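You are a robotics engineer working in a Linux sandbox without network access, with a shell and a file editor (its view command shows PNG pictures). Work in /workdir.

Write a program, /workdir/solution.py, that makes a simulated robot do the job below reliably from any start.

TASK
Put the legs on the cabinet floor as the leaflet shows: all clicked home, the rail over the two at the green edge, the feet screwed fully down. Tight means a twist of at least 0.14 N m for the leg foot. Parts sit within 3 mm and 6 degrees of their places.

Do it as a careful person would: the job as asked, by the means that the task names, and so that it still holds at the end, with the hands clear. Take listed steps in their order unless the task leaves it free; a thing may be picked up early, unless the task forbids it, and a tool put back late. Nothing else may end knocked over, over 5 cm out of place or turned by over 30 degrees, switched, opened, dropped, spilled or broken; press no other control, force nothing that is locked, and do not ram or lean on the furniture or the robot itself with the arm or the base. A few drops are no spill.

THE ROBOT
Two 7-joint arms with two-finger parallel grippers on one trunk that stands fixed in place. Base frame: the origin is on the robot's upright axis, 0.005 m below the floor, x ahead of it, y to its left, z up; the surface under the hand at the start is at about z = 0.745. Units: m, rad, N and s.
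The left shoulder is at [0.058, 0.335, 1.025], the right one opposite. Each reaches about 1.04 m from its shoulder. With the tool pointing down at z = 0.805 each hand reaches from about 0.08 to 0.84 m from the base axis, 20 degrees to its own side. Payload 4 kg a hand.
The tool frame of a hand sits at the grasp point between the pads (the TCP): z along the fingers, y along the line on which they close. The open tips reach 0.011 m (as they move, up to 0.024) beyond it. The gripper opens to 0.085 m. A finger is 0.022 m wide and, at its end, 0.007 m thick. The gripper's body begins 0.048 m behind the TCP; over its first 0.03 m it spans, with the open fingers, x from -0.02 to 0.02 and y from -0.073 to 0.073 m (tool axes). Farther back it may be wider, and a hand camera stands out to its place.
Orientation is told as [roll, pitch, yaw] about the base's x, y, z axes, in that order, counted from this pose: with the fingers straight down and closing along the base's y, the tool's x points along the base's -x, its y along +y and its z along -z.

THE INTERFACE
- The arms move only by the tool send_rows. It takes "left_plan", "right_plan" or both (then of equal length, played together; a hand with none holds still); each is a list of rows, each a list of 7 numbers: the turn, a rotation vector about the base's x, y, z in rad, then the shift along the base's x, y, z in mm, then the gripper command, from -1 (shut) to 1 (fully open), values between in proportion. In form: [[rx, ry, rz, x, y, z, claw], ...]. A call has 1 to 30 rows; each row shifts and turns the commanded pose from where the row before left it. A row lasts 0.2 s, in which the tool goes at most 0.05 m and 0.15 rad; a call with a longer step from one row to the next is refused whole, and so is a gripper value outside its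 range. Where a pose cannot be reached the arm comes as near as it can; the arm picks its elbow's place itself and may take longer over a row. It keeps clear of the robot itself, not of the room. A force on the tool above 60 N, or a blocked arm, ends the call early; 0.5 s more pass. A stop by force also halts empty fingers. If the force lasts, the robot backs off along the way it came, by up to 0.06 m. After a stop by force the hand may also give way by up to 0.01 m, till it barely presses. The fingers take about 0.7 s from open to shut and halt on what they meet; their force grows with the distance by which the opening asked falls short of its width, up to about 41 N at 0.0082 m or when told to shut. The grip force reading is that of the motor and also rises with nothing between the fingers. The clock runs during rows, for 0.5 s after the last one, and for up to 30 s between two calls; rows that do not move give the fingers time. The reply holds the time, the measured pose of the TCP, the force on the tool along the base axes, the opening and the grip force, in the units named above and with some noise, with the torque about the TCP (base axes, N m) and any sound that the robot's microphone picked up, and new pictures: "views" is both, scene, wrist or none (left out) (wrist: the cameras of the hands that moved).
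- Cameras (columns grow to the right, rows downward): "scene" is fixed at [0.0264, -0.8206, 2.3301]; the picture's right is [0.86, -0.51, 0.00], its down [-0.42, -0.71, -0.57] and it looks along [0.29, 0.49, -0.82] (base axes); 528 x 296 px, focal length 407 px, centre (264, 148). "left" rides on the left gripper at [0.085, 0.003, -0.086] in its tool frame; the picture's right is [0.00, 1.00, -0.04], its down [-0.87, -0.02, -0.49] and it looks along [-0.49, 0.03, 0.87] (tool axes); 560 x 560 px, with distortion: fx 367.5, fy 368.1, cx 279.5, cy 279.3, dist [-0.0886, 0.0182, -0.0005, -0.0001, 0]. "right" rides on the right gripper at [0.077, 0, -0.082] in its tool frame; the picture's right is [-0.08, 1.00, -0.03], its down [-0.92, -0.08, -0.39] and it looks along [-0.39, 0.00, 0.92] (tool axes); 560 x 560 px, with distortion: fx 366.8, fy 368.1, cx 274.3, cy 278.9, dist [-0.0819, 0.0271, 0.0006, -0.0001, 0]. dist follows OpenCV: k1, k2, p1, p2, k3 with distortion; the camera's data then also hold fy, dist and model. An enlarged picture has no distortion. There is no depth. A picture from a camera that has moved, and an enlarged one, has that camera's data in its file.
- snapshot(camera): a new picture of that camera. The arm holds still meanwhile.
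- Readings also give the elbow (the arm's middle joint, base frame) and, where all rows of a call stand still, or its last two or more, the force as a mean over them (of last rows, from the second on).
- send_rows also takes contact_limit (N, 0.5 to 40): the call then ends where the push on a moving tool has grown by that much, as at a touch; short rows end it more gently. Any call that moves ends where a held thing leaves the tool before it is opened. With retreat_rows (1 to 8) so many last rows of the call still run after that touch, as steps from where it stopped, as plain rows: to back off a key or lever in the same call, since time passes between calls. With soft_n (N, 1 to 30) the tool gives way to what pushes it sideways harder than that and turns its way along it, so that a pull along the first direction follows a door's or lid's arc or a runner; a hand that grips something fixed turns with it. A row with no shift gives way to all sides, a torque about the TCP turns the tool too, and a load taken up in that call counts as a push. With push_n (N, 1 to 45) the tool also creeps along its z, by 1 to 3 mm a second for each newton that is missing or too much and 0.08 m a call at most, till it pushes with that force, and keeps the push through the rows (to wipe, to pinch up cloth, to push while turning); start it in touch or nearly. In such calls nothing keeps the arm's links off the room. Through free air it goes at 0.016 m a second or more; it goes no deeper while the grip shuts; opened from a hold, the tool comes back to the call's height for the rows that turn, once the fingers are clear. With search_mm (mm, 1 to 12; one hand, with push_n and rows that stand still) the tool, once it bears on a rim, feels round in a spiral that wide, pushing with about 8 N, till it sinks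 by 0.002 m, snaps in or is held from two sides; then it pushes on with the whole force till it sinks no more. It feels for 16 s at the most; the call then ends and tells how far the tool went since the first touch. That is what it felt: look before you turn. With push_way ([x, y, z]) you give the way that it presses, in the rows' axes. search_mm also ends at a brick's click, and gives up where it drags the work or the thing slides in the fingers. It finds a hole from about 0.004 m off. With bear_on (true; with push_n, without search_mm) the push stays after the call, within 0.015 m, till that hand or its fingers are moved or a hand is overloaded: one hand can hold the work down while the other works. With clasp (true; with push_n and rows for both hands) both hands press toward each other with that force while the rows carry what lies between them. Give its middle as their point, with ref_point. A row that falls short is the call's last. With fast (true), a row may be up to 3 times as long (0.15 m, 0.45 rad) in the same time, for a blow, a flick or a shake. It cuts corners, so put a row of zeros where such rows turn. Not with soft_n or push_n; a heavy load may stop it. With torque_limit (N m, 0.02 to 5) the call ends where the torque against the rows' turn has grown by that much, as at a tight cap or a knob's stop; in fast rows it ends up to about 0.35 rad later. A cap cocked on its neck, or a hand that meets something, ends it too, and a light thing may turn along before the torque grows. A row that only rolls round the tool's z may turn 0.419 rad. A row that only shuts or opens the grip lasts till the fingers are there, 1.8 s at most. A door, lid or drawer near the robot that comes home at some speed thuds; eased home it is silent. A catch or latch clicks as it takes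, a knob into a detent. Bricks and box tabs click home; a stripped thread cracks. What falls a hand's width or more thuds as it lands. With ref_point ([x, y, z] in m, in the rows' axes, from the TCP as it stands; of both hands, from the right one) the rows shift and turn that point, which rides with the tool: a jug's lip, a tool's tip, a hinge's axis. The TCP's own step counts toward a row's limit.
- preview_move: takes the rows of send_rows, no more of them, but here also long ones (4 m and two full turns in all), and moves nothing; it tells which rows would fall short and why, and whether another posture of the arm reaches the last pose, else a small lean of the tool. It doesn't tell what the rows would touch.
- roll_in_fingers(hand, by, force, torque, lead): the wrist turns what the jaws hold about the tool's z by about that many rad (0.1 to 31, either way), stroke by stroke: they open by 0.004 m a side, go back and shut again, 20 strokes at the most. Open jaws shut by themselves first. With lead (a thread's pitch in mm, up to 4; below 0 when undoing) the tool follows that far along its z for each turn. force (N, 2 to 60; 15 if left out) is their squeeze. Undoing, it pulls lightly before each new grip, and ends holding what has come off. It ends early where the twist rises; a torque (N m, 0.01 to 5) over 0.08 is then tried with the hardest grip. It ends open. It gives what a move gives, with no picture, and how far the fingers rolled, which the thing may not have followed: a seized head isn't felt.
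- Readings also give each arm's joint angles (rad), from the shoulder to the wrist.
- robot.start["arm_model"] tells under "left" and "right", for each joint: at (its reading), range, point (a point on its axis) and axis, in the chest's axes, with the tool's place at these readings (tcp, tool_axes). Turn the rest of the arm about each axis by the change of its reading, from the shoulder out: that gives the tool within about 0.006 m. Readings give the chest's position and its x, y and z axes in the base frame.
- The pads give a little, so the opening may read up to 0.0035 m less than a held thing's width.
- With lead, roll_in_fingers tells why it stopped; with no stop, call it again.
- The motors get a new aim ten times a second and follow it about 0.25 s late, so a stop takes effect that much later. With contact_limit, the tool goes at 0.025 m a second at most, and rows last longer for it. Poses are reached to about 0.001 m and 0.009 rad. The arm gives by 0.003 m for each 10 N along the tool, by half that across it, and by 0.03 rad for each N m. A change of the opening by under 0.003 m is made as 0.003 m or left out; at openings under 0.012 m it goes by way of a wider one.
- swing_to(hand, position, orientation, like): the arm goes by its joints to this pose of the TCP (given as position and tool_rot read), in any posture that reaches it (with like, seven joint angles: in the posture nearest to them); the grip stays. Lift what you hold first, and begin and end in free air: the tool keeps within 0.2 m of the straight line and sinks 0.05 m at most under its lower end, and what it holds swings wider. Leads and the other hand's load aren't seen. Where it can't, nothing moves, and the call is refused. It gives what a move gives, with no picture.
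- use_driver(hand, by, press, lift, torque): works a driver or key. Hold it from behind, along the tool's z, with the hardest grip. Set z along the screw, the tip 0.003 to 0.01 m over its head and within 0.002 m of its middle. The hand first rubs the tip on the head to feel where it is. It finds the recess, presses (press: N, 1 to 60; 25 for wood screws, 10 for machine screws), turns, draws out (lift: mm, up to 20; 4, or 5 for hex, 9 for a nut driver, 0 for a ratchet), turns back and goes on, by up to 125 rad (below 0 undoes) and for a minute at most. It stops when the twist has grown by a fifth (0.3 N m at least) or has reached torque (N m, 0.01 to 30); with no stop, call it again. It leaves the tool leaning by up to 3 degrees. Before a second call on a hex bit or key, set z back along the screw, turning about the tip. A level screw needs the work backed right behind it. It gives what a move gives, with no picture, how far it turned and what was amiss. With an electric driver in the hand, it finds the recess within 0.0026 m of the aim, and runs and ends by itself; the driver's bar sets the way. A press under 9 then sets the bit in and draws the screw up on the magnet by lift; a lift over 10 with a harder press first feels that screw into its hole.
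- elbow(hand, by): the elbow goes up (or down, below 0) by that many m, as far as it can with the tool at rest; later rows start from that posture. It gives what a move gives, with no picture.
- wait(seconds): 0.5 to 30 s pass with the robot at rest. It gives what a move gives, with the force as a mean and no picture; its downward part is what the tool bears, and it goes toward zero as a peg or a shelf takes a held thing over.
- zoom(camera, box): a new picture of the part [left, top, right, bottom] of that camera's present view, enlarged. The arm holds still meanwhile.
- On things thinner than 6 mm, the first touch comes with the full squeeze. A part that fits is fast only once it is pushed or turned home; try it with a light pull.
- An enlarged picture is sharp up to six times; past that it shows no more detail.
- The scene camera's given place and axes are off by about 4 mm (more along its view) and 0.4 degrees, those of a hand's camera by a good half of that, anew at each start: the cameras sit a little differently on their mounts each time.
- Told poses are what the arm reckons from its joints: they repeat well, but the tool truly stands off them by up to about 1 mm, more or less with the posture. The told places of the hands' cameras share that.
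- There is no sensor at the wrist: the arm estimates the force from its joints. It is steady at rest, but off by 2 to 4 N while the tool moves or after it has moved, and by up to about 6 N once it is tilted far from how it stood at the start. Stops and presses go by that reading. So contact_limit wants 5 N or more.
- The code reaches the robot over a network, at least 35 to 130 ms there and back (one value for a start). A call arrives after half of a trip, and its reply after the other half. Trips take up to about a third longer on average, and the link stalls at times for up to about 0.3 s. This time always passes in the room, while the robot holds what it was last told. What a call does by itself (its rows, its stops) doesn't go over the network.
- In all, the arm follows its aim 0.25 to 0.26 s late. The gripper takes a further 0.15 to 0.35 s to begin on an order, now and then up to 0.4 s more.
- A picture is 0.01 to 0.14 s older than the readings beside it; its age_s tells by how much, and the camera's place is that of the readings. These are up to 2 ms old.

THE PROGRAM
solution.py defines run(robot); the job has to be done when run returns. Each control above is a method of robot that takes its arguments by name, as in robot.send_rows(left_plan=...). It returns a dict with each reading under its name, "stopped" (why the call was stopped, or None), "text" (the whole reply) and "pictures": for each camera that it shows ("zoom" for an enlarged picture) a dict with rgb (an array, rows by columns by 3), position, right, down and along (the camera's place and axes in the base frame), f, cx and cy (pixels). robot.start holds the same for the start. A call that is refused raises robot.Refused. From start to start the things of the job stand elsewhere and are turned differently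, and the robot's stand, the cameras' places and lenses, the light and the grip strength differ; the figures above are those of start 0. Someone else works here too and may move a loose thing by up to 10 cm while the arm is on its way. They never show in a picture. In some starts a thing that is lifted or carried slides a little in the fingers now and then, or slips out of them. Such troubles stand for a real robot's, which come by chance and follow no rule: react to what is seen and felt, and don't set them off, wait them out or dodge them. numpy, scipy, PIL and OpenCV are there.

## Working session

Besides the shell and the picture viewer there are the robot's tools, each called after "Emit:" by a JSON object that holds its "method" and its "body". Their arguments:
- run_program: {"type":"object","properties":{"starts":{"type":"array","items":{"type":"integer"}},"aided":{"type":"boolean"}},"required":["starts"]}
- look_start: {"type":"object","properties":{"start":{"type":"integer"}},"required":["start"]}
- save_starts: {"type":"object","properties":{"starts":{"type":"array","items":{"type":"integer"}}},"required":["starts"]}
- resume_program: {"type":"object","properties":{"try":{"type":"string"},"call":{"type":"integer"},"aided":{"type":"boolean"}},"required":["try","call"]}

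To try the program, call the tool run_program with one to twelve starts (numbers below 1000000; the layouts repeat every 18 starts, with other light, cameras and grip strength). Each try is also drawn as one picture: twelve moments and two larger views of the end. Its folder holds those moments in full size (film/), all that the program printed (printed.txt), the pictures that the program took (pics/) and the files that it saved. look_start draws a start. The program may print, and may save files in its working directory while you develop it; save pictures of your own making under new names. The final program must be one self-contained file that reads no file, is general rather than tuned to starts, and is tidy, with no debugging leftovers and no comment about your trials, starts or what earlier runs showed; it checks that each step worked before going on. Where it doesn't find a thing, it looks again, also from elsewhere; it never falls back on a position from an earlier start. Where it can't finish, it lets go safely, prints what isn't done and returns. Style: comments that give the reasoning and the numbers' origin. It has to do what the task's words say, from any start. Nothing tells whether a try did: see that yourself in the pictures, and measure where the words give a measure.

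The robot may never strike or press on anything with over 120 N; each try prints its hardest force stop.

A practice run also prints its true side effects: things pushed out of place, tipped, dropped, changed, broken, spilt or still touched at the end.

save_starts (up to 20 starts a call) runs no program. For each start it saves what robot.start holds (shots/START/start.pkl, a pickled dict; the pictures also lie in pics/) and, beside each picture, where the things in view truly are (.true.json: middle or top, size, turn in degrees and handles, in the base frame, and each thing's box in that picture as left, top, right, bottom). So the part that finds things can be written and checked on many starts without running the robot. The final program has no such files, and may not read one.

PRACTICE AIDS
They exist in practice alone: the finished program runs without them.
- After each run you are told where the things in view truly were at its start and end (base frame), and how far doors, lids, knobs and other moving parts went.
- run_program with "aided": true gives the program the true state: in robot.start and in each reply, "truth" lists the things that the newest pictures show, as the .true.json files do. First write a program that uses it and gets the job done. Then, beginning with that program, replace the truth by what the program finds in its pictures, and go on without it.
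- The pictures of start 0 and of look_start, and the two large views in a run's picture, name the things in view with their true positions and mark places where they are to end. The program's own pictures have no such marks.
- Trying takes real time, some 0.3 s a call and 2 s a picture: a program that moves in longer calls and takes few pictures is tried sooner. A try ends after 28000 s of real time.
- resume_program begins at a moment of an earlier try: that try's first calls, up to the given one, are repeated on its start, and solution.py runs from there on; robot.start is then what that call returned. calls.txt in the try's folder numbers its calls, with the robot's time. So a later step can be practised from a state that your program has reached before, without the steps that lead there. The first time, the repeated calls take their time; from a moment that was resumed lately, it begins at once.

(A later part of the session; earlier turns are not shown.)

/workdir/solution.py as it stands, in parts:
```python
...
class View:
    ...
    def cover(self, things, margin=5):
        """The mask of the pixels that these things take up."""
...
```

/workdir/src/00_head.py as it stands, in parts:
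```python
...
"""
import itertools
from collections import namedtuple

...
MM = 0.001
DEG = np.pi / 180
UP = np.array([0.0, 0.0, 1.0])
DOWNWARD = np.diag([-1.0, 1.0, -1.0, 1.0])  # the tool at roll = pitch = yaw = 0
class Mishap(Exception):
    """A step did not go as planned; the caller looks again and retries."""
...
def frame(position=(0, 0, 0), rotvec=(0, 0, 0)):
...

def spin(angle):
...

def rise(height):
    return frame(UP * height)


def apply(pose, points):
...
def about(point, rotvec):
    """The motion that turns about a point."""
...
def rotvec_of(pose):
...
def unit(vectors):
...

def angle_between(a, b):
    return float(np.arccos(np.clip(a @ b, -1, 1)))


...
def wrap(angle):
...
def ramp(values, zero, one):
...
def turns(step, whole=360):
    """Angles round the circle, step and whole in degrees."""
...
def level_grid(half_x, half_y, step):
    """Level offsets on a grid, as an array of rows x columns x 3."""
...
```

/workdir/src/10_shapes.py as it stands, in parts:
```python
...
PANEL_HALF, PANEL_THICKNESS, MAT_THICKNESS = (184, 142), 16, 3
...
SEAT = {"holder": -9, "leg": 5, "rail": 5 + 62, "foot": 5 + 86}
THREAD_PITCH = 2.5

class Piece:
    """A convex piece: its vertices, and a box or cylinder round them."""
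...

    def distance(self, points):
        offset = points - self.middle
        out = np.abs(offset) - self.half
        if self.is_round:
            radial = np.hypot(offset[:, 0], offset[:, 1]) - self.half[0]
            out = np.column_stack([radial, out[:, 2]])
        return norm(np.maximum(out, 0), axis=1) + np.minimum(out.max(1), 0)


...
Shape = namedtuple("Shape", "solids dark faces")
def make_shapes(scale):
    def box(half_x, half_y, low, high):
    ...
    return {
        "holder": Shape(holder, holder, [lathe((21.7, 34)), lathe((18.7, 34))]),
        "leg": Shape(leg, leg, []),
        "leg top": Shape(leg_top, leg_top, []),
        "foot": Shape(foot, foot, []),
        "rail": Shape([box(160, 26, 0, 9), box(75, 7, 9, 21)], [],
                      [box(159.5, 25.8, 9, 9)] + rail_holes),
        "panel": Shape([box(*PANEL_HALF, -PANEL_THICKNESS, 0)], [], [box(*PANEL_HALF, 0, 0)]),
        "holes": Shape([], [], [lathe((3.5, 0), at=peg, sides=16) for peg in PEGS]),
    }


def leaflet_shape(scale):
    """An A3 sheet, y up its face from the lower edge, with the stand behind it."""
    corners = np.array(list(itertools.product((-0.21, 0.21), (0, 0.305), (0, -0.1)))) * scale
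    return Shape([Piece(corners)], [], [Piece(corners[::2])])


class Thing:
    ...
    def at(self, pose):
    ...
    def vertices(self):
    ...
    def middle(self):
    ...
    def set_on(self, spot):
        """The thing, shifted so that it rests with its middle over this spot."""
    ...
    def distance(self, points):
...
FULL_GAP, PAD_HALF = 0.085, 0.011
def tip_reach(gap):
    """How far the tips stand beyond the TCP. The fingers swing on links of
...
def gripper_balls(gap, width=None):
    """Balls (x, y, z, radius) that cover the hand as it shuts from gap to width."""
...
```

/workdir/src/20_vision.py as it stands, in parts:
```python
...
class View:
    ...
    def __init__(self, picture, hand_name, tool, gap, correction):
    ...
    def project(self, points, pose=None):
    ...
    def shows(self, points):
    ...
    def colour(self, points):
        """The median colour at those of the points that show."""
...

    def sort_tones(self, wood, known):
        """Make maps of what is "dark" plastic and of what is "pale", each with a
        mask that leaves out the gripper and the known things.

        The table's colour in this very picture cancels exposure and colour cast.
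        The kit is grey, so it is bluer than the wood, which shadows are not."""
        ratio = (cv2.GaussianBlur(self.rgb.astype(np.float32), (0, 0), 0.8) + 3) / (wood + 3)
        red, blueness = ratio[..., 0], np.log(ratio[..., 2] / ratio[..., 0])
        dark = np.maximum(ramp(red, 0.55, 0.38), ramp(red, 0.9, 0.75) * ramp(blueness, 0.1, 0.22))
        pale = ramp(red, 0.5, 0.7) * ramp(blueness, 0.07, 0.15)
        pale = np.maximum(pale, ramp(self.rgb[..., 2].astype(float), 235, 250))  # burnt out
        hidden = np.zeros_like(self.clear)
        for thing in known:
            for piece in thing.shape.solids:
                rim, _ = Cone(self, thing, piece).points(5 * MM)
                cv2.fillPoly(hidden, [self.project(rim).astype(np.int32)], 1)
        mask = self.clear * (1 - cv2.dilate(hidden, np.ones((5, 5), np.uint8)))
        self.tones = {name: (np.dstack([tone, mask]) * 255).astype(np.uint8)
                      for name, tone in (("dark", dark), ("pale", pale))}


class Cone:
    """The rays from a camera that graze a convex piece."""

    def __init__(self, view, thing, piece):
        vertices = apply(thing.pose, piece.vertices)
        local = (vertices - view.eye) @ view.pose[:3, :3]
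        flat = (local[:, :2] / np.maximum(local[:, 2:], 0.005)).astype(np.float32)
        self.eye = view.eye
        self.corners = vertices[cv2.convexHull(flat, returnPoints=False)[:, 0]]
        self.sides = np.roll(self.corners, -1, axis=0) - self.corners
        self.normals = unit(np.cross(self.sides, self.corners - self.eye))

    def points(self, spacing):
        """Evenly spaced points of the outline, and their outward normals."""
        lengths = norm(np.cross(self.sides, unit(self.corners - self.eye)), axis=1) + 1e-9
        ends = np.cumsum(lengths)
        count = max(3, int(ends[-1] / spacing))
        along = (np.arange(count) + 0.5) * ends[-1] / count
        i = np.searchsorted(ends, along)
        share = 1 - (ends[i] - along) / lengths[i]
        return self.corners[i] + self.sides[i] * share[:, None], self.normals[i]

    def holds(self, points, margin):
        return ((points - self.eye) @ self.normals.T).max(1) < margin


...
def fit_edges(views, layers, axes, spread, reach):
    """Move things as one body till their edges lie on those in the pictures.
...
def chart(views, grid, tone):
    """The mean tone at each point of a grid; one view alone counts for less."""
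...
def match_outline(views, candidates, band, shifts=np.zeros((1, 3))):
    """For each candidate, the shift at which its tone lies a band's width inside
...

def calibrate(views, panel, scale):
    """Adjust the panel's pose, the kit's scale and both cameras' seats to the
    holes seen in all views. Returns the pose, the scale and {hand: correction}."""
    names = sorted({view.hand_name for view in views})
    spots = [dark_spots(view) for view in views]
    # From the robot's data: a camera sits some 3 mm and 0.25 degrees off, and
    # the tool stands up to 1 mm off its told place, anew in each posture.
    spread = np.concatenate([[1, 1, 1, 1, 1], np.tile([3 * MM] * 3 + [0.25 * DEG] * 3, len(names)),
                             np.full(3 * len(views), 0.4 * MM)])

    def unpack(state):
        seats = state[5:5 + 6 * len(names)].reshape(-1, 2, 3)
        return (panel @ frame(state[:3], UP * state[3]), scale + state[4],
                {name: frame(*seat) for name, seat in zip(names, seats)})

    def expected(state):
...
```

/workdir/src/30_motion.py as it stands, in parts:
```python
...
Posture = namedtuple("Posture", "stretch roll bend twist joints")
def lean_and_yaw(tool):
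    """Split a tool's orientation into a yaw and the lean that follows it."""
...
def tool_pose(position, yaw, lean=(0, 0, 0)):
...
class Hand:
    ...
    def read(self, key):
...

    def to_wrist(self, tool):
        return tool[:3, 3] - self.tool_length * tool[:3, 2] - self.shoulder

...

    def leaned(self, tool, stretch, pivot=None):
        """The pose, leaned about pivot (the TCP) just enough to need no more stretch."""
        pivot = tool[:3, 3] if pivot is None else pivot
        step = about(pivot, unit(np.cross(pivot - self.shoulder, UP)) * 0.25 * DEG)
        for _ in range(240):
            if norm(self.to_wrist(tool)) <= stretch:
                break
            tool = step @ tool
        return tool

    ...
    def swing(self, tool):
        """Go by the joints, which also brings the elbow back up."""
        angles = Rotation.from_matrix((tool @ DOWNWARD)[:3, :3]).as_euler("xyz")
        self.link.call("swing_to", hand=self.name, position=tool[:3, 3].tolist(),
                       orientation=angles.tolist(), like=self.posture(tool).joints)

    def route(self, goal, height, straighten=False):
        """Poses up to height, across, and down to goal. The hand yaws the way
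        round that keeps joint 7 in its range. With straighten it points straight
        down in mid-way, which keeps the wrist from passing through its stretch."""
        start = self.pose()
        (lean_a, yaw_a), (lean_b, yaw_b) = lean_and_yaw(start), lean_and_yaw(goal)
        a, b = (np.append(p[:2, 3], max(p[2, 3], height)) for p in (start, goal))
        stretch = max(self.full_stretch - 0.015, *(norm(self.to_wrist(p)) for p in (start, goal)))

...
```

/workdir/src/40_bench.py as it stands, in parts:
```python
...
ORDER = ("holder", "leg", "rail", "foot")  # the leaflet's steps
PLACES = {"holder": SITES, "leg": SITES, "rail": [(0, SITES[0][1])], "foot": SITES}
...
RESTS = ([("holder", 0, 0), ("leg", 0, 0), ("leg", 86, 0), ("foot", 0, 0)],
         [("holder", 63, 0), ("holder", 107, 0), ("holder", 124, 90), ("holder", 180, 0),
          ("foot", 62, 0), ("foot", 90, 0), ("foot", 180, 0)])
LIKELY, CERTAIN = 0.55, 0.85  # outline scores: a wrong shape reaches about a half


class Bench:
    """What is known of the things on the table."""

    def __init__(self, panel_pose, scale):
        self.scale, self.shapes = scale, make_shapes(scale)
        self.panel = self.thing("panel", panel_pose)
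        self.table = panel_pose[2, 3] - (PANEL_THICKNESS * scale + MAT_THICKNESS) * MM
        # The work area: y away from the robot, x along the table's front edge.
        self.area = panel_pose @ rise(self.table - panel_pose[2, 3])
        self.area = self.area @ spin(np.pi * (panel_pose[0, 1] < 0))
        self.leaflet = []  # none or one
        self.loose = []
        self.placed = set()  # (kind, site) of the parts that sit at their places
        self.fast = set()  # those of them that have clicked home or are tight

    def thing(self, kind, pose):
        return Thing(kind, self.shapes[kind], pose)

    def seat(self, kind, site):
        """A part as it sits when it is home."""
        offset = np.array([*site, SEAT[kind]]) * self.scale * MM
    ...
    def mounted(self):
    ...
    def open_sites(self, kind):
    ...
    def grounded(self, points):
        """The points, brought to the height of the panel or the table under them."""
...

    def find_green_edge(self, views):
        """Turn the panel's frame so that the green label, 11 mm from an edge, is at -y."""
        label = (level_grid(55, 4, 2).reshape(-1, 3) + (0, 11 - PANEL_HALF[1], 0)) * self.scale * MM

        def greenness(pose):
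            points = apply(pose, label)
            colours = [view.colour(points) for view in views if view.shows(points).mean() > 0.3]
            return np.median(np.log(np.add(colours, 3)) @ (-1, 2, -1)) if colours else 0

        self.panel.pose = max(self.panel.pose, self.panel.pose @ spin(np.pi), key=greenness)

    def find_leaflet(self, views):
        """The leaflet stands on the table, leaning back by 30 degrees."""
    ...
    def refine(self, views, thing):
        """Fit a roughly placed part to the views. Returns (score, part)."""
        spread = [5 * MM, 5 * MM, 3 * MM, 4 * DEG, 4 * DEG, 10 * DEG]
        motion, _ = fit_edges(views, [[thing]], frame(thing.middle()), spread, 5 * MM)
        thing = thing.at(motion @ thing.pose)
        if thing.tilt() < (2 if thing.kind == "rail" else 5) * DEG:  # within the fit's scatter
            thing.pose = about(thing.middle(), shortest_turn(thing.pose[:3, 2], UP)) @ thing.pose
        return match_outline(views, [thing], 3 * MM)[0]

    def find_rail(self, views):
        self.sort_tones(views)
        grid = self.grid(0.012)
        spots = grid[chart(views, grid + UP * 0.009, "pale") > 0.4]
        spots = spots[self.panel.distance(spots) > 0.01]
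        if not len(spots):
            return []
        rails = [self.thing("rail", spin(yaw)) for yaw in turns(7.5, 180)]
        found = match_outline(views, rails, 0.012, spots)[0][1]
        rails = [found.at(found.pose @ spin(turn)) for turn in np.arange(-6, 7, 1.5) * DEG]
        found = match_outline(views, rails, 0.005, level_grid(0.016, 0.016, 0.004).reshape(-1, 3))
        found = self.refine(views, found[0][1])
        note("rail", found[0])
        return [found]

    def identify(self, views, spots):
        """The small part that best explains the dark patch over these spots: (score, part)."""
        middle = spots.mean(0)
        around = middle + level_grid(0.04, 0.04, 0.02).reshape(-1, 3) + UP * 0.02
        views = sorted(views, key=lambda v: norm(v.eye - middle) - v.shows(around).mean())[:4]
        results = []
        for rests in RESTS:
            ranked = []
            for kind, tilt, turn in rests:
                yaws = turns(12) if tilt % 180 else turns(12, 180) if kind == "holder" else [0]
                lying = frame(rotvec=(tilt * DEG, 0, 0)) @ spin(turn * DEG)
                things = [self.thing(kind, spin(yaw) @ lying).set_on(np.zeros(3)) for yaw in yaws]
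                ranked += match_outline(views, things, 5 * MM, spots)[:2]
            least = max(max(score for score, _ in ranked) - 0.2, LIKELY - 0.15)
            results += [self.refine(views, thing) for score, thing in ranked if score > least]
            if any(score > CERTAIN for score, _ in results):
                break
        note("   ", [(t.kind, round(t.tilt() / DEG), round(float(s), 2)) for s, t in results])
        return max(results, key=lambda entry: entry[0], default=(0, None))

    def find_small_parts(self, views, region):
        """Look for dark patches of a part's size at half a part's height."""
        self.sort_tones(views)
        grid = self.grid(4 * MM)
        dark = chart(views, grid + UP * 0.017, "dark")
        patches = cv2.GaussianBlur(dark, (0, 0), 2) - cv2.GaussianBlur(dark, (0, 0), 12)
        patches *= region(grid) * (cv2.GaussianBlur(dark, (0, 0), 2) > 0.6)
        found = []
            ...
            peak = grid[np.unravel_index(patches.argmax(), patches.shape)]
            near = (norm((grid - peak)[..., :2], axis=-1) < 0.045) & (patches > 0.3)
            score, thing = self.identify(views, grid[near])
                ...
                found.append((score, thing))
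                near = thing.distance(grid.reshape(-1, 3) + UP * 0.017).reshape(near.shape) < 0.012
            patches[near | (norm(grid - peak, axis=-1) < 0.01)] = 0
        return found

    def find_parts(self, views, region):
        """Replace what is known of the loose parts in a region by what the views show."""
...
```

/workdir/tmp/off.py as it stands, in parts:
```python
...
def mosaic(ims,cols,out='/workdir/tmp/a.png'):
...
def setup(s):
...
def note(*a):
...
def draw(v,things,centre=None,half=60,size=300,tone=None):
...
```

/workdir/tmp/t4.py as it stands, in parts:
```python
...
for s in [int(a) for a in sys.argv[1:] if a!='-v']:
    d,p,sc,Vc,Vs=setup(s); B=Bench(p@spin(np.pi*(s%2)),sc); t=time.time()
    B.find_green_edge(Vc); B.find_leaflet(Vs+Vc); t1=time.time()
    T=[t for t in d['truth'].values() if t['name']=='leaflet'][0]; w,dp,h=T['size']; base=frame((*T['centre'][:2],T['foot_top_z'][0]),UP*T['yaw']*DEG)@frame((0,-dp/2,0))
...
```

View /workdir/tmp/a.png

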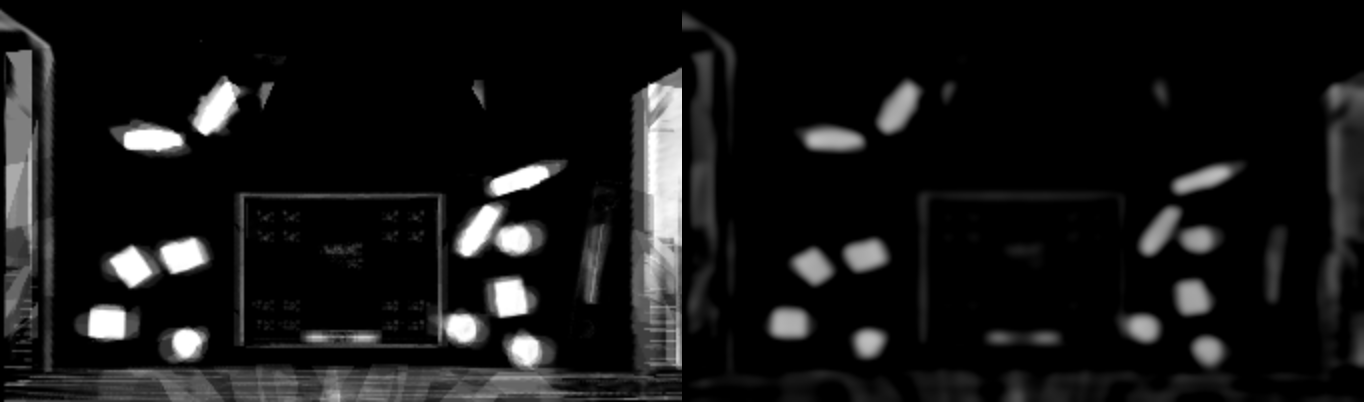

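```bash
cd /workdir && python3 - <<'EOF'
p='src/10_shapes.py'; s=open(p).read()
s=s.replace("(0, -0.1)))) * scale","(0, -0.17)))) * scale")
open(p,'w').write(s)
p='src/20_vision.py'; s=open(p).read()
a=s.index('    def sort_tones(self'); b=s.index('class Cone')
s=s[:a]+'''    def cover(self, things):
        """The mask of the pixels that these things take up, and two more all round."""
        mask = np.zeros_like(self.clear)
        for thing in things:
            for piece in thing.shape.solids:
                rim, _ = Cone(self, thing, piece).points(5 * MM)
                cv2.fillPoly(mask, [self.project(rim).astype(np.int32)], 1)
        return cv2.dilate(mask, np.ones((5, 5), np.uint8)) > 0

    def sort_tones(self, wood, grey, hidden):
        """Make maps of what is "dark" plastic and of what is "pale", each with a
        mask that leaves out the gripper and the hidden pixels.

        The wood's colour in this very picture cancels exposure and colour cast.
        Grey things are bluer than the wood by the measure grey; shadows are not."""
        ratio = (cv2.GaussianBlur(self.rgb.astype(np.float32), (0, 0), 0.8) + 3) / (wood + 3)
        red, greyness = ratio[..., 0], np.log(ratio[..., 2] / ratio[..., 0]) / grey
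        dark = np.maximum(ramp(red, 0.55, 0.38), ramp(red, 0.9, 0.75) * ramp(greyness, 0.35, 0.7))
        burnt_out = ramp(self.rgb[..., 2].astype(float), 235, 250)
        pale = np.maximum(ramp(red, 0.5, 0.7) * ramp(greyness, 0.3, 0.55), burnt_out)
        self.tones = {name: (np.dstack([tone, self.clear * ~hidden]) * 255).astype(np.uint8)
                      for name, tone in (("dark", dark), ("pale", pale))}


'''+s[b:]
open(p,'w').write(s)
p='src/40_bench.py'; s=open(p).read()
s=s.replace("def __init__(self, panel_pose, scale):","def __init__(self, panel_pose, scale, views):")
s=s.replace('''        self.leaflet = []  # none or one
''','''        self.leaflet, self.mat = [], []  # none or one each
''')
s=s.replace('''clicked home or are tight
''','''clicked home or are tight
        top = apply(panel_pose, level_grid(0.15, 0.1, 0.01).reshape(-1, 3))
        ratios = [(view.colour(top) + 3) / (self.wood(view) + 3) for view in views]
        self.grey = np.median(np.log(ratios) @ (-1, 0, 1))
        self.find_green_edge(views)
        self.find_mat(views)
''')
a=s.index('    def sort_tones(self'); b=s.index('    def find_green_edge')
s=s[:a]+'''    def wood(self, view):
        points = level_grid(0.56, 0.28, 0.01).reshape(-1, 3) + (0, 0.11, 0)
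        return view.colour(apply(self.area, points[np.abs(points[:, 0]) > 0.24]))

    def sort_tones(self, views, known=()):
        for view in views:
            hidden = view.cover(self.mat) & ~view.cover([self.thing("panel top", self.panel.pose)])
            hidden |= view.cover([*self.leaflet, *self.mounted(), *known])
            view.sort_tones(self.wood(view), self.grey, hidden)

    def find_mat(self, views):
        """The dark mat under the panel: what is left of the two together when
        all that is narrower than 0.14 m, which is any part, is trimmed off."""
        self.sort_tones(views)
        grid = apply(self.area, level_grid(0.3, 0.26, 2 * MM) + UP * MAT_THICKNESS * MM)
        under = self.panel.distance(grid.reshape(-1, 3)).reshape(grid.shape[:2]) < 5 * MM
        both = np.uint8((chart(views, grid, "dark") > 0.45) | under)
        both = cv2.morphologyEx(both, cv2.MORPH_CLOSE, np.ones((5, 5), np.uint8))
        both = cv2.morphologyEx(both, cv2.MORPH_OPEN, np.ones((71, 71), np.uint8), borderValue=0)
        points = grid[both > 0]
        rim = Piece(points[cv2.convexHull(np.float32(points[:, :2]), returnPoints=False)[:, 0]])
        self.mat = [Thing("mat", Shape([rim], [], []), np.eye(4))]

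'''+s[b:]
s=s.replace("return match_outline(views, [thing], 3 * MM)[0]","""# Pale is told by its colour, which the cameras blur more than brightness.
        return match_outline(views, [thing], (3 if thing.shape.dark else 6) * MM)[0]""")
s=s.replace("axis=-1) < 0.045)","axis=-1) < 0.06)")
open(p,'w').write(s)
p='src/10_shapes.py'; s=open(p).read()
s=s.replace('''        "holes": Shape(''','''        "panel top": Shape([box(PANEL_HALF[0] - 5, PANEL_HALF[1] - 5, 0, 0)], [], []),
        "holes": Shape(''')
open(p,'w').write(s)
p='tmp/t4.py'; s=open(p).read()
s=s.replace(",sc); t=",",sc,Vc); t=").replace("B.find_green_edge(Vc); ","")
open(p,'w').write(s)
EOF
export OMP_NUM_THREADS=1 OPENBLAS_NUM_THREADS=1; python3 tmp/t4.py 0 1 2 3 4 5 6 -v > tmp/o1.txt & python3 tmp/t4.py 7 8 9 10 11 12 -v > tmp/o2.txt; wait; cat tmp/o1.txt tmp/o2.txt | grep -oE '^rail.*|MISSING [a-z]+|EXTRA.*| t [0-9. ]+$' | tr '\n' ' '; echo; cat tmp/o1.txt tmp/o2.txt | grep '^patch' | awk '{print $(NF-1),$NF}' | sort -n | awk '$1>0.35 && $1<0.8' | tr '\n' ' '
```

```text
rail 0.938  t 2.2 12.8 rail 0.918  t 2.4 14.0 rail 0.949  t 2.4 14.0 rail 0.935  t 2.1 11.5 rail 0.965  t 2.2 10.0 rail 0.909  t 2.1 14.9 rail 0.925  t 2.3 10.4 rail 0.921  t 2.5 18.5 rail 0.929  t 2.2 15.2 rail 0.948  t 2.3 14.6 rail 0.906  t 2.2 16.8 MISSING leg MISSING leg rail 0.989  t 2.3 10.8 rail 0.962  t 2.6 17.2 
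0.362 holder 0.366 foot 0.386 holder 0.405 holder 0.421 foot 0.448 foot 0.451 holder 0.58 holder 0.673 holder 0.715 leg 0.727 foot 0.745 leg 0.747 leg 0.749 leg 0.753 holder 0.758 leg 0.774 leg 0.779 leg 0.781 leg 0.784 leg 0.789 leg 
```

```bash
cd /workdir && cat > tmp/t5.py <<'EOF'
from off import *
d,p,sc,Vc,Vs=setup(10); B=Bench(p,sc,Vc); V=Vs+Vc; B.find_leaflet(V); B.sort_tones(V); ims=[]
for c,yaw in (((0.869,0.369),92+180),((0.934,0.245),-31+180)):
    th=B.thing('leg',spin(yaw*DEG)@frame(rotvec=(0,86*DEG,0))).set_on(np.array([*c,B.table]))
    m=th.middle(); around = m + level_grid(0.04, 0.04, 0.02).reshape(-1, 3)
    vs=sorted(V, key=lambda v: norm(v.eye - m) - v.shows(around).mean())[:4]
    print([float(round(match_outline([v],[th],b)[0][0],2)) for b in (0.003,0.005) for v in vs], [float(round(match_outline(vs,[th.at(about(m,UP*a*DEG)@th.pose)],0.005)[0][0],2)) for a in range(-12,13,3)])
    ims+=[draw(v,[th],half=70,size=220,tone=t) for t in (None,'dark') for v in vs]
mosaic(ims,8)
EOF
python3 tmp/t5.py; sed -n '/^9 green/,/^10 green/p' tmp/o2.txt | grep -B1 -E 'patch \[ ?0\.[89]' | cut -c1-200
```

```text
[0.8, 0.81, 0.59, 0.62, 0.88, 0.87, 0.79, 0.81] [0.51, 0.62, 0.78, 0.88, 0.85, 0.82, 0.72, 0.58, 0.51]
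[0.9, 0.68, 0.29, 0.48, 0.95, 0.79, 0.31, 0.56] [0.57, 0.66, 0.75, 0.79, 0.8, 0.8, 0.76, 0.65, 0.52]
    [('leg', 86, 0.91), ('leg', 87, 0.54), ('foot', 9, 0.26)]
patch [ 0.831 -0.397  0.745] 0.739 169 0.914 leg
    [('foot', 60, 0.33)]
patch [0.868 0.405 0.745] 0.734 198 0.326 foot
--
    []
patch [0.967 0.229 0.745] 0.707 236 0 None
--
    [('foot', 63, 0.42), ('foot', 67, 0.4)]
patch [0.87  0.345 0.745] 0.695 63 0.421 foot
--
    []
patch [0.913 0.259 0.745] 0.678 65 0 None
```

View /workdir/tmp/a.png

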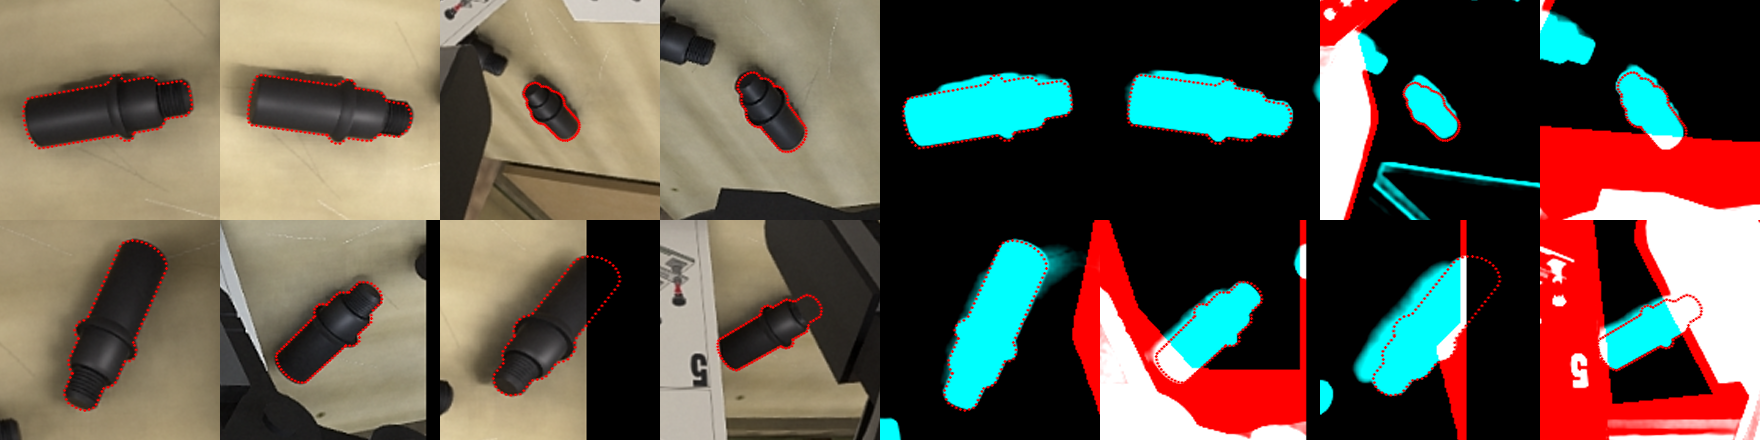

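```bash
cd /workdir && python3 - <<'EOF'
p='src/20_vision.py'; s=open(p).read()
s=s.replace("ramp(red, 0.55, 0.38)","ramp(red, 0.5, 0.33)")
open(p,'w').write(s)
p='src/40_bench.py'; s=open(p).read()
s=s.replace(".set_on(np.zeros(3)) for yaw",".set_on(middle) for yaw").replace("5 * MM, spots)[:2]","5 * MM, spots - middle)[:2]")
s=s.replace('''        rails = [self.thing("rail", spin(yaw)) for yaw in turns(7.5, 180)]
        found = match_outline(views, rails, 0.012, spots)[0][1]''','''        middle = np.median(spots, axis=0)
        rails = [self.thing("rail", frame(middle, UP * yaw)) for yaw in turns(7.5, 180)]
        found = match_outline(views, rails, 0.012, spots - middle)[0][1]''')
open(p,'w').write(s)
EOF
export OMP_NUM_THREADS=1 OPENBLAS_NUM_THREADS=1; python3 tmp/t4.py 0 1 2 3 4 5 6 -v > tmp/o1.txt & python3 tmp/t4.py 7 8 9 10 11 12 -v > tmp/o2.txt; wait; cat tmp/o1.txt tmp/o2.txt | grep -oE '^rail.*|MISSING [a-z]+|EXTRA.*| t [0-9. ]+$|\|T-?[0-9]+' | tr '\n' ' '; echo; cat tmp/o1.txt tmp/o2.txt | grep '^patch' | awk '{print $(NF-1),$NF}' | sort -n | awk '$1>0.35 && $1<0.8' | tr '\n' ' '
```

```text
rail 0.938  t 2.0 11.5 rail 0.918  t 2.1 13.1 |T3 rail 0.949  t 2.1 11.5 rail 0.935  t 2.2 12.9 rail 0.965  t 2.2 7.5 rail 0.909  t 2.0 12.6 rail 0.925  t 1.8 9.7 rail 0.921  t 2.1 13.0 rail 0.929  t 2.1 11.0 rail 0.948  t 2.1 17.5 rail 0.906  t 2.1 11.6 rail 0.989  t 2.0 9.6 rail 0.962  t 2.0 10.4 
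0.353 holder 0.363 leg 0.375 holder 0.389 leg 0.408 leg 0.421 leg 0.439 leg 0.44 leg 0.443 foot 0.504 foot 0.509 foot 0.512 foot 0.526 holder 0.698 holder 0.714 leg 0.749 leg 0.752 foot 0.772 leg 0.773 holder 0.785 leg 0.786 leg 0.787 leg 0.794 leg 
```

```bash
cd /workdir && python3 - <<'EOF'
p='src/00_head.py'; s=open(p).read()
s=s.replace("import itertools\n","import copy\nimport itertools\n")
s=s.replace('''def angle_between(a, b):
    return float(np.arccos(np.clip(a @ b, -1, 1)))''','''def dot(a, b):
    return (a * b).sum(-1)


def angle_between(a, b):
    return np.arccos(np.clip(dot(a, b), -1, 1))''')
s=s.replace('''def rise(height):''','''def pitch(angle):
    return frame(rotvec=(0, angle, 0))


def rise(height):''')
open(p,'w').write(s)

p='src/20_vision.py'; s=open(p).read()
s=s.replace('''    def sort_tones(self, wood''','''    def without(self, things):
        other = copy.copy(self)
        other.clear = self.clear * ~self.cover(things)
        return other

    def sort_tones(self, wood''')
s=s.replace('''def calibrate(views, panel, scale):''','''def calibrate(views, panel, scale, height_doubt):''')
s=s.replace('''np.concatenate([[1, 1, 1, 1, 1], np.tile([3 * MM] * 3 + [0.25 * DEG] * 3, len(names)),''','''np.concatenate([[1, 1, height_doubt, 1, 1],
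                             np.tile([3 * MM] * 3 + [0.25 * DEG] * 3, len(names)),''')
open(p,'w').write(s)

p='src/30_motion.py'; s=open(p).read()
a=s.index('    def to_wrist(self'); b=s.index('    def leaned(self')
s=s[:a]+'''    def held(self):
        """The load as it is now, in the base frame."""
        return self.load.at(self.pose() @ self.load.pose)

    def to_wrist(self, tools):
        return tools[..., :3, 3] - self.tool_length * tools[..., :3, 2] - self.shoulder

    def bearing(self, point):
        return np.arctan2(point[1] - self.shoulder[1], point[0] - self.shoulder[0])

    def posture(self, tools):
        """The arm's posture at one tool pose or many, with the elbow straight up."""
        x, y, z = (tools[..., :3, i] for i in range(3))
        wrist = self.to_wrist(tools)
        stretch, a, b = norm(wrist, axis=-1), self.upper_arm, self.forearm
        at_shoulder, at_wrist = (
            np.arccos(np.clip((stretch ** 2 + p * p - q * q) / (2 * stretch * p), -1, 1))
            for p, q in ((a, b), (b, a)))
        slope, outward = np.arcsin(wrist[..., 2] / stretch), unit(wrist * (1, 1, 0))
        droop = (at_wrist - slope)[..., None]
        forearm = outward * np.cos(droop) - UP * np.sin(droop)
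        elbow_axis, wrist_axis = np.cross(UP, outward), unit(np.cross(forearm, z))
        roll = np.arctan2(dot(np.cross(elbow_axis, wrist_axis), forearm),
                          dot(elbow_axis, wrist_axis))
        bend = angle_between(forearm, z)
        twist = np.arctan2(-dot(wrist_axis, x), -dot(wrist_axis, y))
        joints = [-self.side * np.arctan2(wrist[..., 1], wrist[..., 0]),
                  np.pi / 2 - slope - at_shoulder, 0, at_shoulder + at_wrist,
                  self.side * roll, bend, self.side * twist]
        return Posture(stretch, roll, bend, twist, joints)

    def strain(self, tools, slack=0.0):
        """How awkward tool poses are: near 0 for an upright hand in mid reach, and
        infinite near a joint's end, a straight wrist, the trunk or the other arm.
        slack (rad) is how much nearer to these ends the joints may go."""
        stretch, roll, bend, twist, _ = self.posture(tools)
        wrist = self.to_wrist(tools) + self.shoulder
        cost = (2 * angle_between(tools[..., :3, 2], -UP) ** 2 + 2 * ramp(bend, 0.7, 0.3)
                + ramp(stretch, self.full_stretch - 0.03, self.full_stretch)
                + ramp(abs(twist), 0, 2.7) ** 2 + ramp(abs(roll), 1, 2))
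        barred = ((stretch > self.full_stretch + 1e-5) | (stretch < 0.3 - slack / 5)
                  | (bend < 0.3 - slack / 3) | (bend > 1.9 + slack / 3)
                  | (abs(twist) > 2.7 + slack) | (abs(roll) > 2 + slack)
                  | (wrist[..., 0] < 0.26 - slack / 5) | (self.side * wrist[..., 1] < -0.3))
        return np.where(barred, np.inf, cost)

'''+s[b:]
s=s.replace('''orientation=angles.tolist(), like=self.posture(tool).joints)''','''orientation=angles.tolist(),
                       like=[float(angle) for angle in self.posture(tool).joints])''')
a=s.index('    def route(self')
s=s[:a]+'''    def route(self, start, goal, height, straighten):
        """Three lists of poses: up to height, across, and down to goal. The hand
        yaws the way round that keeps joint 7 in its range. With straighten it
        points straight down in mid-way, where the wrist is always well bent."""
        (lean_a, yaw_a), (lean_b, yaw_b) = lean_and_yaw(start), lean_and_yaw(goal)
        a, b = (np.append(p[:2, 3], max(p[2, 3], height)) for p in (start, goal))
        stretch = np.clip(max(norm(self.to_wrist(p)) for p in (start, goal)) + 1e-6,
                          self.full_stretch - 0.015, self.full_stretch + 1e-6)

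        def upright(p, q, yaw, lean):
            line = np.linspace(p, q, int(np.ceil(norm(q - p) / 0.04)) + 1)[1:]
            return [self.leaned(tool_pose(point, yaw, lean), stretch) for point in line]

        def across(yaw):
            swing = 2 * (norm(lean_a) + norm(lean_b)) if straighten else norm(lean_b - lean_a)
            count = int(max(norm(b - a) / 0.04, np.hypot(yaw, swing) / 0.125)) + 1
            way = []
            for t in np.arange(1, count + 1) / count:
                shares = np.maximum([1 - 2 * t, 2 * t - 1], 0) if straighten else (1 - t, t)
                lean = lean_a * shares[0] + lean_b * shares[1]
                way.append(self.leaned(tool_pose(a + (b - a) * t, yaw_a + yaw * t, lean), stretch))
            return way

        yaw = wrap(yaw_b - yaw_a)
        twists = np.unwrap(self.posture(np.array([start] + across(yaw))).twist)
        return (upright(start[:3, 3], a, yaw_a, lean_a),
                across(yaw + 2 * np.pi * round(twists[-1] / (2 * np.pi))),
                upright(b, goal[:3, 3], yaw_b, lean_b))


'''
open(p,'w').write(s)

p='src/10_shapes.py'; s=open(p).read()
s=s.replace('''    def distance(self, points):
        own = (points - self.pose[:3, 3]) @ self.pose[:3, :3]
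        return np.min([piece.distance(own) for piece in self.shape.solids], axis=0)''','''    def distance(self, points):
        own = (points.reshape(-1, 3) - self.pose[:3, 3]) @ self.pose[:3, :3]
        result = Piece(np.vstack([p.vertices for p in self.shape.solids])).distance(own)
        near = result < 0.05  # farther off, the box round it all is exact enough
        if near.any():
            result[near] = np.min([piece.distance(own[near]) for piece in self.shape.solids], axis=0)
        return result.reshape(points.shape[:-1])''')
open(p,'w').write(s)

p='src/40_bench.py'; s=open(p).read()
s=s.replace("self.panel.distance(grid.reshape(-1, 3)).reshape(grid.shape[:2]) < 5 * MM","self.panel.distance(grid) < 5 * MM")
s=s.replace("near = thing.distance(grid.reshape(-1, 3) + UP * 0.017).reshape(near.shape) < 0.012","near = thing.distance(grid + UP * 0.017) < 0.012")
s=s.replace("def find_small_parts(self, views, region):","def find_small_parts(self, views):").replace("patches *= region(grid) * (cv2.GaussianBlur(dark, (0, 0), 2) > 0.6)","patches *= cv2.GaussianBlur(dark, (0, 0), 2) > 0.6")
s=s.replace('''        around = middle + level_grid(0.04, 0.04, 0.02).reshape(-1, 3) + UP * 0.02
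        views = sorted(views, key=lambda v: norm(v.eye - middle) - v.shows(around).mean())[:4]
''','''        views = best_views(views, middle + UP * 0.02, 4)
''')
s=s.replace('''class Bench:''','''def best_views(views, point, count):
    """The nearest of the views that show the surroundings of a point."""
    around = point + level_grid(0.04, 0.04, 0.02).reshape(-1, 3)
    return sorted(views, key=lambda v: norm(v.eye - point) - v.shows(around).mean())[:count]


class Bench:''')
a=s.index('    def find_parts(self')
s=s[:a]+'''    def find_parts(self, views):
        found = self.find_small_parts(views)
        if self.open_sites("rail"):
            found += [entry for entry in self.find_rail(views) if entry[0] > LIKELY]
        found = [thing for _, thing in sorted(found, key=lambda entry: -entry[0])]
        self.loose = [thing for kind in ORDER
                      for thing in [t for t in found if t.kind == kind][:len(self.open_sites(kind))]]

    def track_panel(self, views, shift=2 * MM, turn=0.3 * DEG):
        """Fit the panel and all that is fast on it to the views; it creeps on its
        mat while it is worked on. Returns the share of the edges that was found."""
        def seats(kind):
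            return [self.seat(kind, site) for site in PLACES[kind] if (kind, site) in self.fast]

        holes = [self.thing("holes", self.panel.pose @ frame(np.append(site, 0) * self.scale * MM))
                 for site in self.open_sites("holder")]
        layers = [seats("foot") + seats("leg") + seats("holder"), [self.panel] + holes]
        unsure = [self.seat(*entry) for entry in self.placed - self.fast]
        views = [view.without(self.loose + unsure + seats("rail")) for view in views]
        motion, share = fit_edges(views, layers, self.panel.pose, [shift, shift, 0, 0, 0, turn],
                                  shift + 3 * MM)
        note("track panel", (motion @ self.panel.pose - self.panel.pose)[:2, 3] / MM, rotvec_of(motion)[2] / DEG, share)
        if share > FOUND:
            self.panel.pose = motion @ self.panel.pose
        return share

    def find_panel(self, views):
        """Find the panel again, wherever it may have been pushed."""
        self.mat = []
        for view in views:
            view.sort_tones(self.wood(view), self.grey, view.cover(self.leaflet))
        found = self.panel
        for reach, step, turn, band in ((0.14, 0.02, 6, 0.025), (0.024, 0.004, 1, 0.007)):
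            panels = [found.at(found.pose @ spin(n * turn * DEG)) for n in range(-6, 7)]
            shifts = level_grid(reach, reach, step).reshape(-1, 3)
            found = match_outline(best_views(views, found.middle(), 6), panels, band, shifts)[0][1]
        self.panel, self.loose = found, []
        if self.track_panel(views, 6 * MM, 2 * DEG) < FOUND:
            raise Mishap("the panel is not to be seen")
        self.find_mat(views)

    def find_placed(self, views):
        """See which parts sit at their places without being fast yet."""
        self.placed = set(self.fast)
        self.sort_tones(views)
        for kind in [kind for kind in ORDER if self.open_sites(kind)][:1]:
            for site in self.open_sites(kind):
                seat = self.seat(kind, site)
                lifts = np.arange(0, ENTRY[kind] + 1, 2)[:, None] * UP * MM
                score, _ = match_outline(best_views(views, seat.middle(), 6), [seat], 4 * MM, lifts)[0]
                note("placed?", kind, site, score)
                if score > LIKELY + 0.1:
                    self.placed.add((kind, site))

    def obstacles(self, but=None):
        return [self.panel, *self.leaflet, *self.mounted(),
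                *(thing for thing in self.loose if thing is not but)]


'''
s=s.replace('''LIKELY, CERTAIN = ''','''FOUND = 0.4  # share of a thing's edges that has to show; chance gives about a quarter
LIKELY, CERTAIN = ''')
open(p,'w').write(s)
p='src/10_shapes.py'; s=open(p).read()
s=s.replace('''THREAD_PITCH = 2.5''','''# How far over its seat a part first meets what it goes into or onto.
ENTRY = {"holder": 9, "leg": 20, "rail": 105 - 62, "foot": 105 - 86}
THREAD_PITCH = 2.5''')
open(p,'w').write(s)
EOF
cat > src/50_plan.py <<'EOF'
# --------------------------------------------------------------- planning

# Where a part can be gripped, in mm: the width there, the height of the zone's
# middle, the height of a wider ledge under it, the slants (degrees between the
# fingers and the part's axis) that pass its wider places, and the directions
# round the axis if it is not round there. The first zone is the one to press by.
Zone = namedtuple("Zone", "width middle ledge slants sides")
ZONES = {
    "holder": [Zone(43.4, 24, 14, (0, 90), None), Zone(56, 11.5, None, (45, 180), (0, 180)),
               Zone(70, 11.5, None, (45, 180), (90, 270))],
    "leg": [Zone(33, 72, 62, (0, 90), None), Zone(33, 30, None, (75, 150), None)],
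    "rail": [Zone(14, 15, 9, (0, 30), (0, 180))],
    "foot": [Zone(55, 28, None, (0, 180), None)],
}
# The most slant with which a part is put straight to its place. A holder's pegs
# leave no room for the doubt that a slanted grip brings.
MOST_SLANT = {"holder": 16 * DEG, "leg": 70 * DEG, "rail": 31 * DEG, "foot": 31 * DEG}
# play: between an open finger and the part; depth: of the part's axis behind the
# tips; room: left to other things. SNUG is for when nothing else will do.
Fit = namedtuple("Fit", "play depth room")
EASY, SNUG = Fit(7 * MM, 9 * MM, 3 * MM), Fit(4 * MM, 6 * MM, 1 * MM)
HOVER = 0.07  # from here a hand's camera sees all of the part it is about to take

# pose: of the tool, in the part's axes; side: its direction round the part's axis.
Grip = namedtuple("Grip", "pose zone slant side width opening")
# goal: the part as it is to be let go; site: None if that is only on the way.
Plan = namedtuple("Plan", "cost hand part grip goal site")


class Planner:
    def __init__(self, bench, hands):
        self.bench, self.hands = bench, hands
        self.dice, self.whim = np.random.default_rng(0), 0.0  # whim varies a plan that failed

    def grip(self, zone, slant=0.0, side=0.0, fit=EASY):
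        size = self.bench.scale * MM
        width, height = zone.width * size, zone.middle * size
        if zone.ledge:  # the finger's lowest corner stays 1.5 mm over it
            height = max(height, zone.ledge * size + 1.5 * MM + fit.depth * np.cos(slant)
                         + PAD_HALF * abs(np.sin(slant)))
        pose = spin(side) @ rise(height) @ pitch(slant) @ DOWNWARD
        return Grip(pose @ rise(fit.depth - tip_reach(width)), zone, slant, side, width,
                    min(width + 2 * fit.play, FULL_GAP))

    def grips(self, part, fit):
        """All ways to grip a part. Sides are counted from the level one."""
        up = part.pose[2, :3]
        level = np.arctan2(up[1], up[0])
        for zone in ZONES[part.kind]:
            sides = (np.array(zone.sides) * DEG if zone.sides
                     else level + turns(15 if abs(up[2]) > 0.9 else 4))
            for slant in np.arange(-172.5, 181, 7.5):
                if zone.slants[0] <= abs(slant) <= zone.slants[1]:
                    grip = self.grip(zone, slant * DEG, fit=fit)
                    yield from (grip._replace(pose=spin(s) @ grip.pose, side=s) for s in sides)

    def room(self, tools, balls, things):
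        """For each tool pose, how far balls that ride with the tool keep from the
        things, and how far from the table."""
        centres = balls[:, :3] @ tools[:, :3, :3].transpose(0, 2, 1) + tools[:, None, :3, 3]
        gaps = np.min([thing.distance(centres) for thing in things], axis=0) - balls[:, 3]
        return gaps.min(1), (centres[..., 2] - balls[:, 3]).min(1) - self.bench.table

    def crowding(self, tools, grip, fit, part):
        """The cost of the hand's nearness to other things as it comes, grips and
        leaves; infinite where it would touch them."""
        balls = gripper_balls(grip.opening, grip.width)
        balls[balls[:, 3] > 0.015, 3] += 2 * fit.room  # the hand's body is known less well
        balls = np.vstack([balls, balls - (0, 0, HOVER / 2, 0),
                           gripper_balls(FULL_GAP) - (0, 0, HOVER, 0)])
        to_things, to_table = self.room(tools, balls, self.bench.obstacles(but=part))
        return np.where(np.minimum(to_things, to_table) < fit.room, np.inf,
                        ramp(to_things, 0.015, 0) + ramp(to_table, 0.008, 0))

    def picks(self, hand, part, fit):
        """(cost, grip) for the ways in which a hand can take a part where it is."""
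        if norm(part.middle() - hand.shoulder) > hand.full_stretch + hand.tool_length:
            return []
        grips = list(self.grips(part, fit))
        tools = part.pose @ np.array([grip.pose for grip in grips])
        costs = hand.strain(tools) + self.whim * self.dice.random(len(grips))
        costs[tools[:, 2, 2] > -np.cos(65 * DEG)] = np.inf  # the wrist would be on the table
        for zone in ZONES[part.kind]:
            chosen = np.flatnonzero(np.isfinite(costs) & [grip.zone is zone for grip in grips])
            if len(chosen):
                costs[chosen] += self.crowding(tools[chosen], grips[chosen[0]], fit, part)
        best = {}
        for i in np.argsort(costs)[:np.isfinite(costs).sum()]:
            # Once a round part is held, it is all one from which side it was taken.
            side = None if part.kind in ("leg", "foot") else grips[i].side
            best.setdefault((grips[i].zone, grips[i].slant, side), (costs[i], grips[i]))
        return list(best.values())

    def way(self, hand, start, goal, gap, load=None, but=None):
        """The lowest route that passes 2 cm clear of everything, or None. A part
        that slips out has the less to fall. Unknown things may have been put in
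        the way, so it is never lower than a lying part is high."""
        balls = gripper_balls(gap)
        if load is not None:
            balls = np.vstack([balls, load.balls()])
        things = self.bench.obstacles(but)
        low = min(start[2, 3], goal[2, 3])
        for height in np.arange(low, max(low, self.bench.table + 0.4) + MM, 0.02):
            for straighten in (False, True):
                up, across, down = hand.route(start, goal, height, straighten)
                tools = np.array([start] + up + across + down)
                if np.isinf(hand.strain(tools[1:], slack=0.3)).any():
                    continue
                to_things, to_table = self.room(tools, balls, things)
                level = slice(len(up), len(up) + len(across) + 1)
                if (to_things[level].min() > 0.02 and to_table[level].min() > 0.055
                        and to_things.min() >= min(0, to_things[0], to_things[-1]) - 2 * MM):
                    return list(tools[1:])
        return None

    def plans(self, hand, part, picks, goals, goal_costs, fit, site=None):
        """The cheapest pairings of picks with goal poses that leave the hand room."""
        if not picks:
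            return []
        tools = goals[None] @ np.array([grip.pose for _, grip in picks])[:, None]
        costs = hand.strain(tools) + np.array([cost for cost, _ in picks])[:, None] + goal_costs
        cheapest = np.argsort(costs, axis=None)[:min(300, np.isfinite(costs).sum())]
        plans = [Plan(costs[i, j], hand, part, picks[i][1], part.at(goals[j]), site)
                 for i, j in zip(*np.unravel_index(cheapest, costs.shape))]
        kept = []
        for zone in ZONES[part.kind]:
            some = [plan for plan in plans if plan.grip.zone is zone]
            if some:
                tools = np.array([plan.goal.pose @ plan.grip.pose for plan in some])
                extra = self.crowding(tools, some[0].grip, fit, part)
                kept += [p._replace(cost=p.cost + e) for p, e in zip(some, extra) if np.isfinite(e)]
        return sorted(kept, key=lambda plan: plan.cost)[:4]

    def can_carry(self, plan):
        start, goal = (thing.pose @ plan.grip.pose for thing in (plan.part, plan.goal))
        load = plan.part.at(inv(plan.grip.pose))
        return self.way(plan.hand, start, rise(0.06) @ goal, plan.grip.width, load, plan.part)

    def direct_plan(self, parts, fit):
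        """A plan that takes one of the parts straight to a site. The sites that
        only one hand reaches go first, so that no part need change hands for them."""
        plans = []
        for part, hand in itertools.product(parts, self.hands):
            kind = part.kind
            picks = [(cost, grip) for cost, grip in self.picks(hand, part, fit)
                     if grip.zone is ZONES[kind][0] and abs(grip.slant) < MOST_SLANT[kind]]
            for site in self.bench.open_sites(kind):
                seat = self.bench.seat(kind, site).pose
                goals = np.array([seat @ spin(yaw)
                                  for yaw in turns(15 if kind in ("leg", "foot") else 180)])
                remoteness = max(norm(seat[:3, 3] - other.shoulder) for other in self.hands)
                plans += self.plans(hand, part, picks, goals, -20 * remoteness, fit, site)
        return next(filter(self.can_carry, sorted(plans, key=lambda plan: plan.cost)[:20]), None)

    def free_spots(self, part, hand):
        """Places on the panel or the bare table, well in from its edges, where a part
        can be set down: (cost, place), nearest to an open site first."""
        bench = self.bench
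        spots = apply(bench.area, level_grid(0.45, 0.12, 0.03).reshape(-1, 3) + (0, 0.03, 0))
        spots = bench.grounded(spots)
        size = norm(part.vertices() - part.middle(), axis=1).max()
        rim = bench.grounded(spots[:, None] + level_grid(1, 1, 1).reshape(-1, 3) * min(size, 0.06))
        others = [thing for thing in bench.obstacles(but=part) if thing is not bench.panel]
        room = np.min([np.ones(len(spots))] + [t.distance(spots + UP * 0.02) for t in others], axis=0)
        seats = [bench.seat(part.kind, site).pose[:3, 3] for site in bench.open_sites(part.kind)]
        costs = (5 * norm(spots[:, None, :2] - np.array(seats)[:, :2], axis=2).min(1)
                 + 2 * ramp(room, 0.1, 0.04))
        costs[(np.ptp(rim[..., 2], axis=1) > 0) | (room < min(size, 0.06) + 0.01)
              | (norm(spots - hand.shoulder, axis=1) > 0.85)] = np.inf
        chosen = []
        while len(chosen) < 8 and np.isfinite(costs).any():
            chosen.append((costs.min(), spots[costs.argmin()]))
            costs[norm(spots - chosen[-1][1], axis=1) < 0.08] = np.inf
        return chosen

    def resting_plans(self, hand, part, picks, fit):
        """Plans that set a part down on a free spot, as near upright as may be. Let
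        go at a tilt of up to 20 degrees, all but the slim leg stand up by themselves."""
        tilts = {tilt for kind, tilt, _ in RESTS[0] + RESTS[1] if kind == part.kind} | {0}
        tilts |= {10, 20} if part.kind in ("holder", "foot") else set()
        poses = [part.at(pitch(tilt * DEG * way) @ spin(-side)).set_on(np.zeros(3)).pose
                 for tilt in tilts if tilt * DEG < part.tilt() + 5 * DEG for way in {1, -1 if tilt else 1}
                 for side in [0]]
        poses = np.array([spin(yaw) @ pose for pose in poses for yaw in turns(15)])
        tilt_costs = 4 * angle_between(poses[:, :3, 2], UP)
        plans = []
        for spot_cost, spot in self.free_spots(part, hand):
            # A lying part is taken from its top end, which had better point at the arm.
            away = poses[:, :3, 2] @ unit((spot - hand.shoulder) * (1, 1, 0))
            plans += self.plans(hand, part, picks, frame(spot) @ poses,
                                spot_cost + tilt_costs + away, fit)[:1]
        return plans

    def relay_plan(self, parts, fit):
        """A plan that brings one of the parts to where it can be taken better."""
        plans = [plan for part, hand in itertools.product(parts, self.hands)
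                 for plan in self.resting_plans(hand, part, self.picks(hand, part, fit), fit)]
        plans.sort(key=lambda plan: plan.cost)
        fallback = None
        for plan in filter(self.can_carry, plans[:16]):
            was, plan.part.pose = plan.part.pose, plan.goal.pose
            sequel = self.direct_plan([plan.part], EASY)
            plan.part.pose = was
            if sequel:
                return plan
            fallback = fallback or plan
        return fallback

    def next_plan(self, kind):
        parts = [thing for thing in self.bench.loose if thing.kind == kind]
        for fit in (EASY, SNUG):
            plan = self.direct_plan(parts, fit) or self.relay_plan(parts, fit)
            if plan:
                return plan
        raise Mishap(f"no {kind} can be taken" if parts else f"no {kind} is to be seen")


EOF
```

```text
(no output)
```

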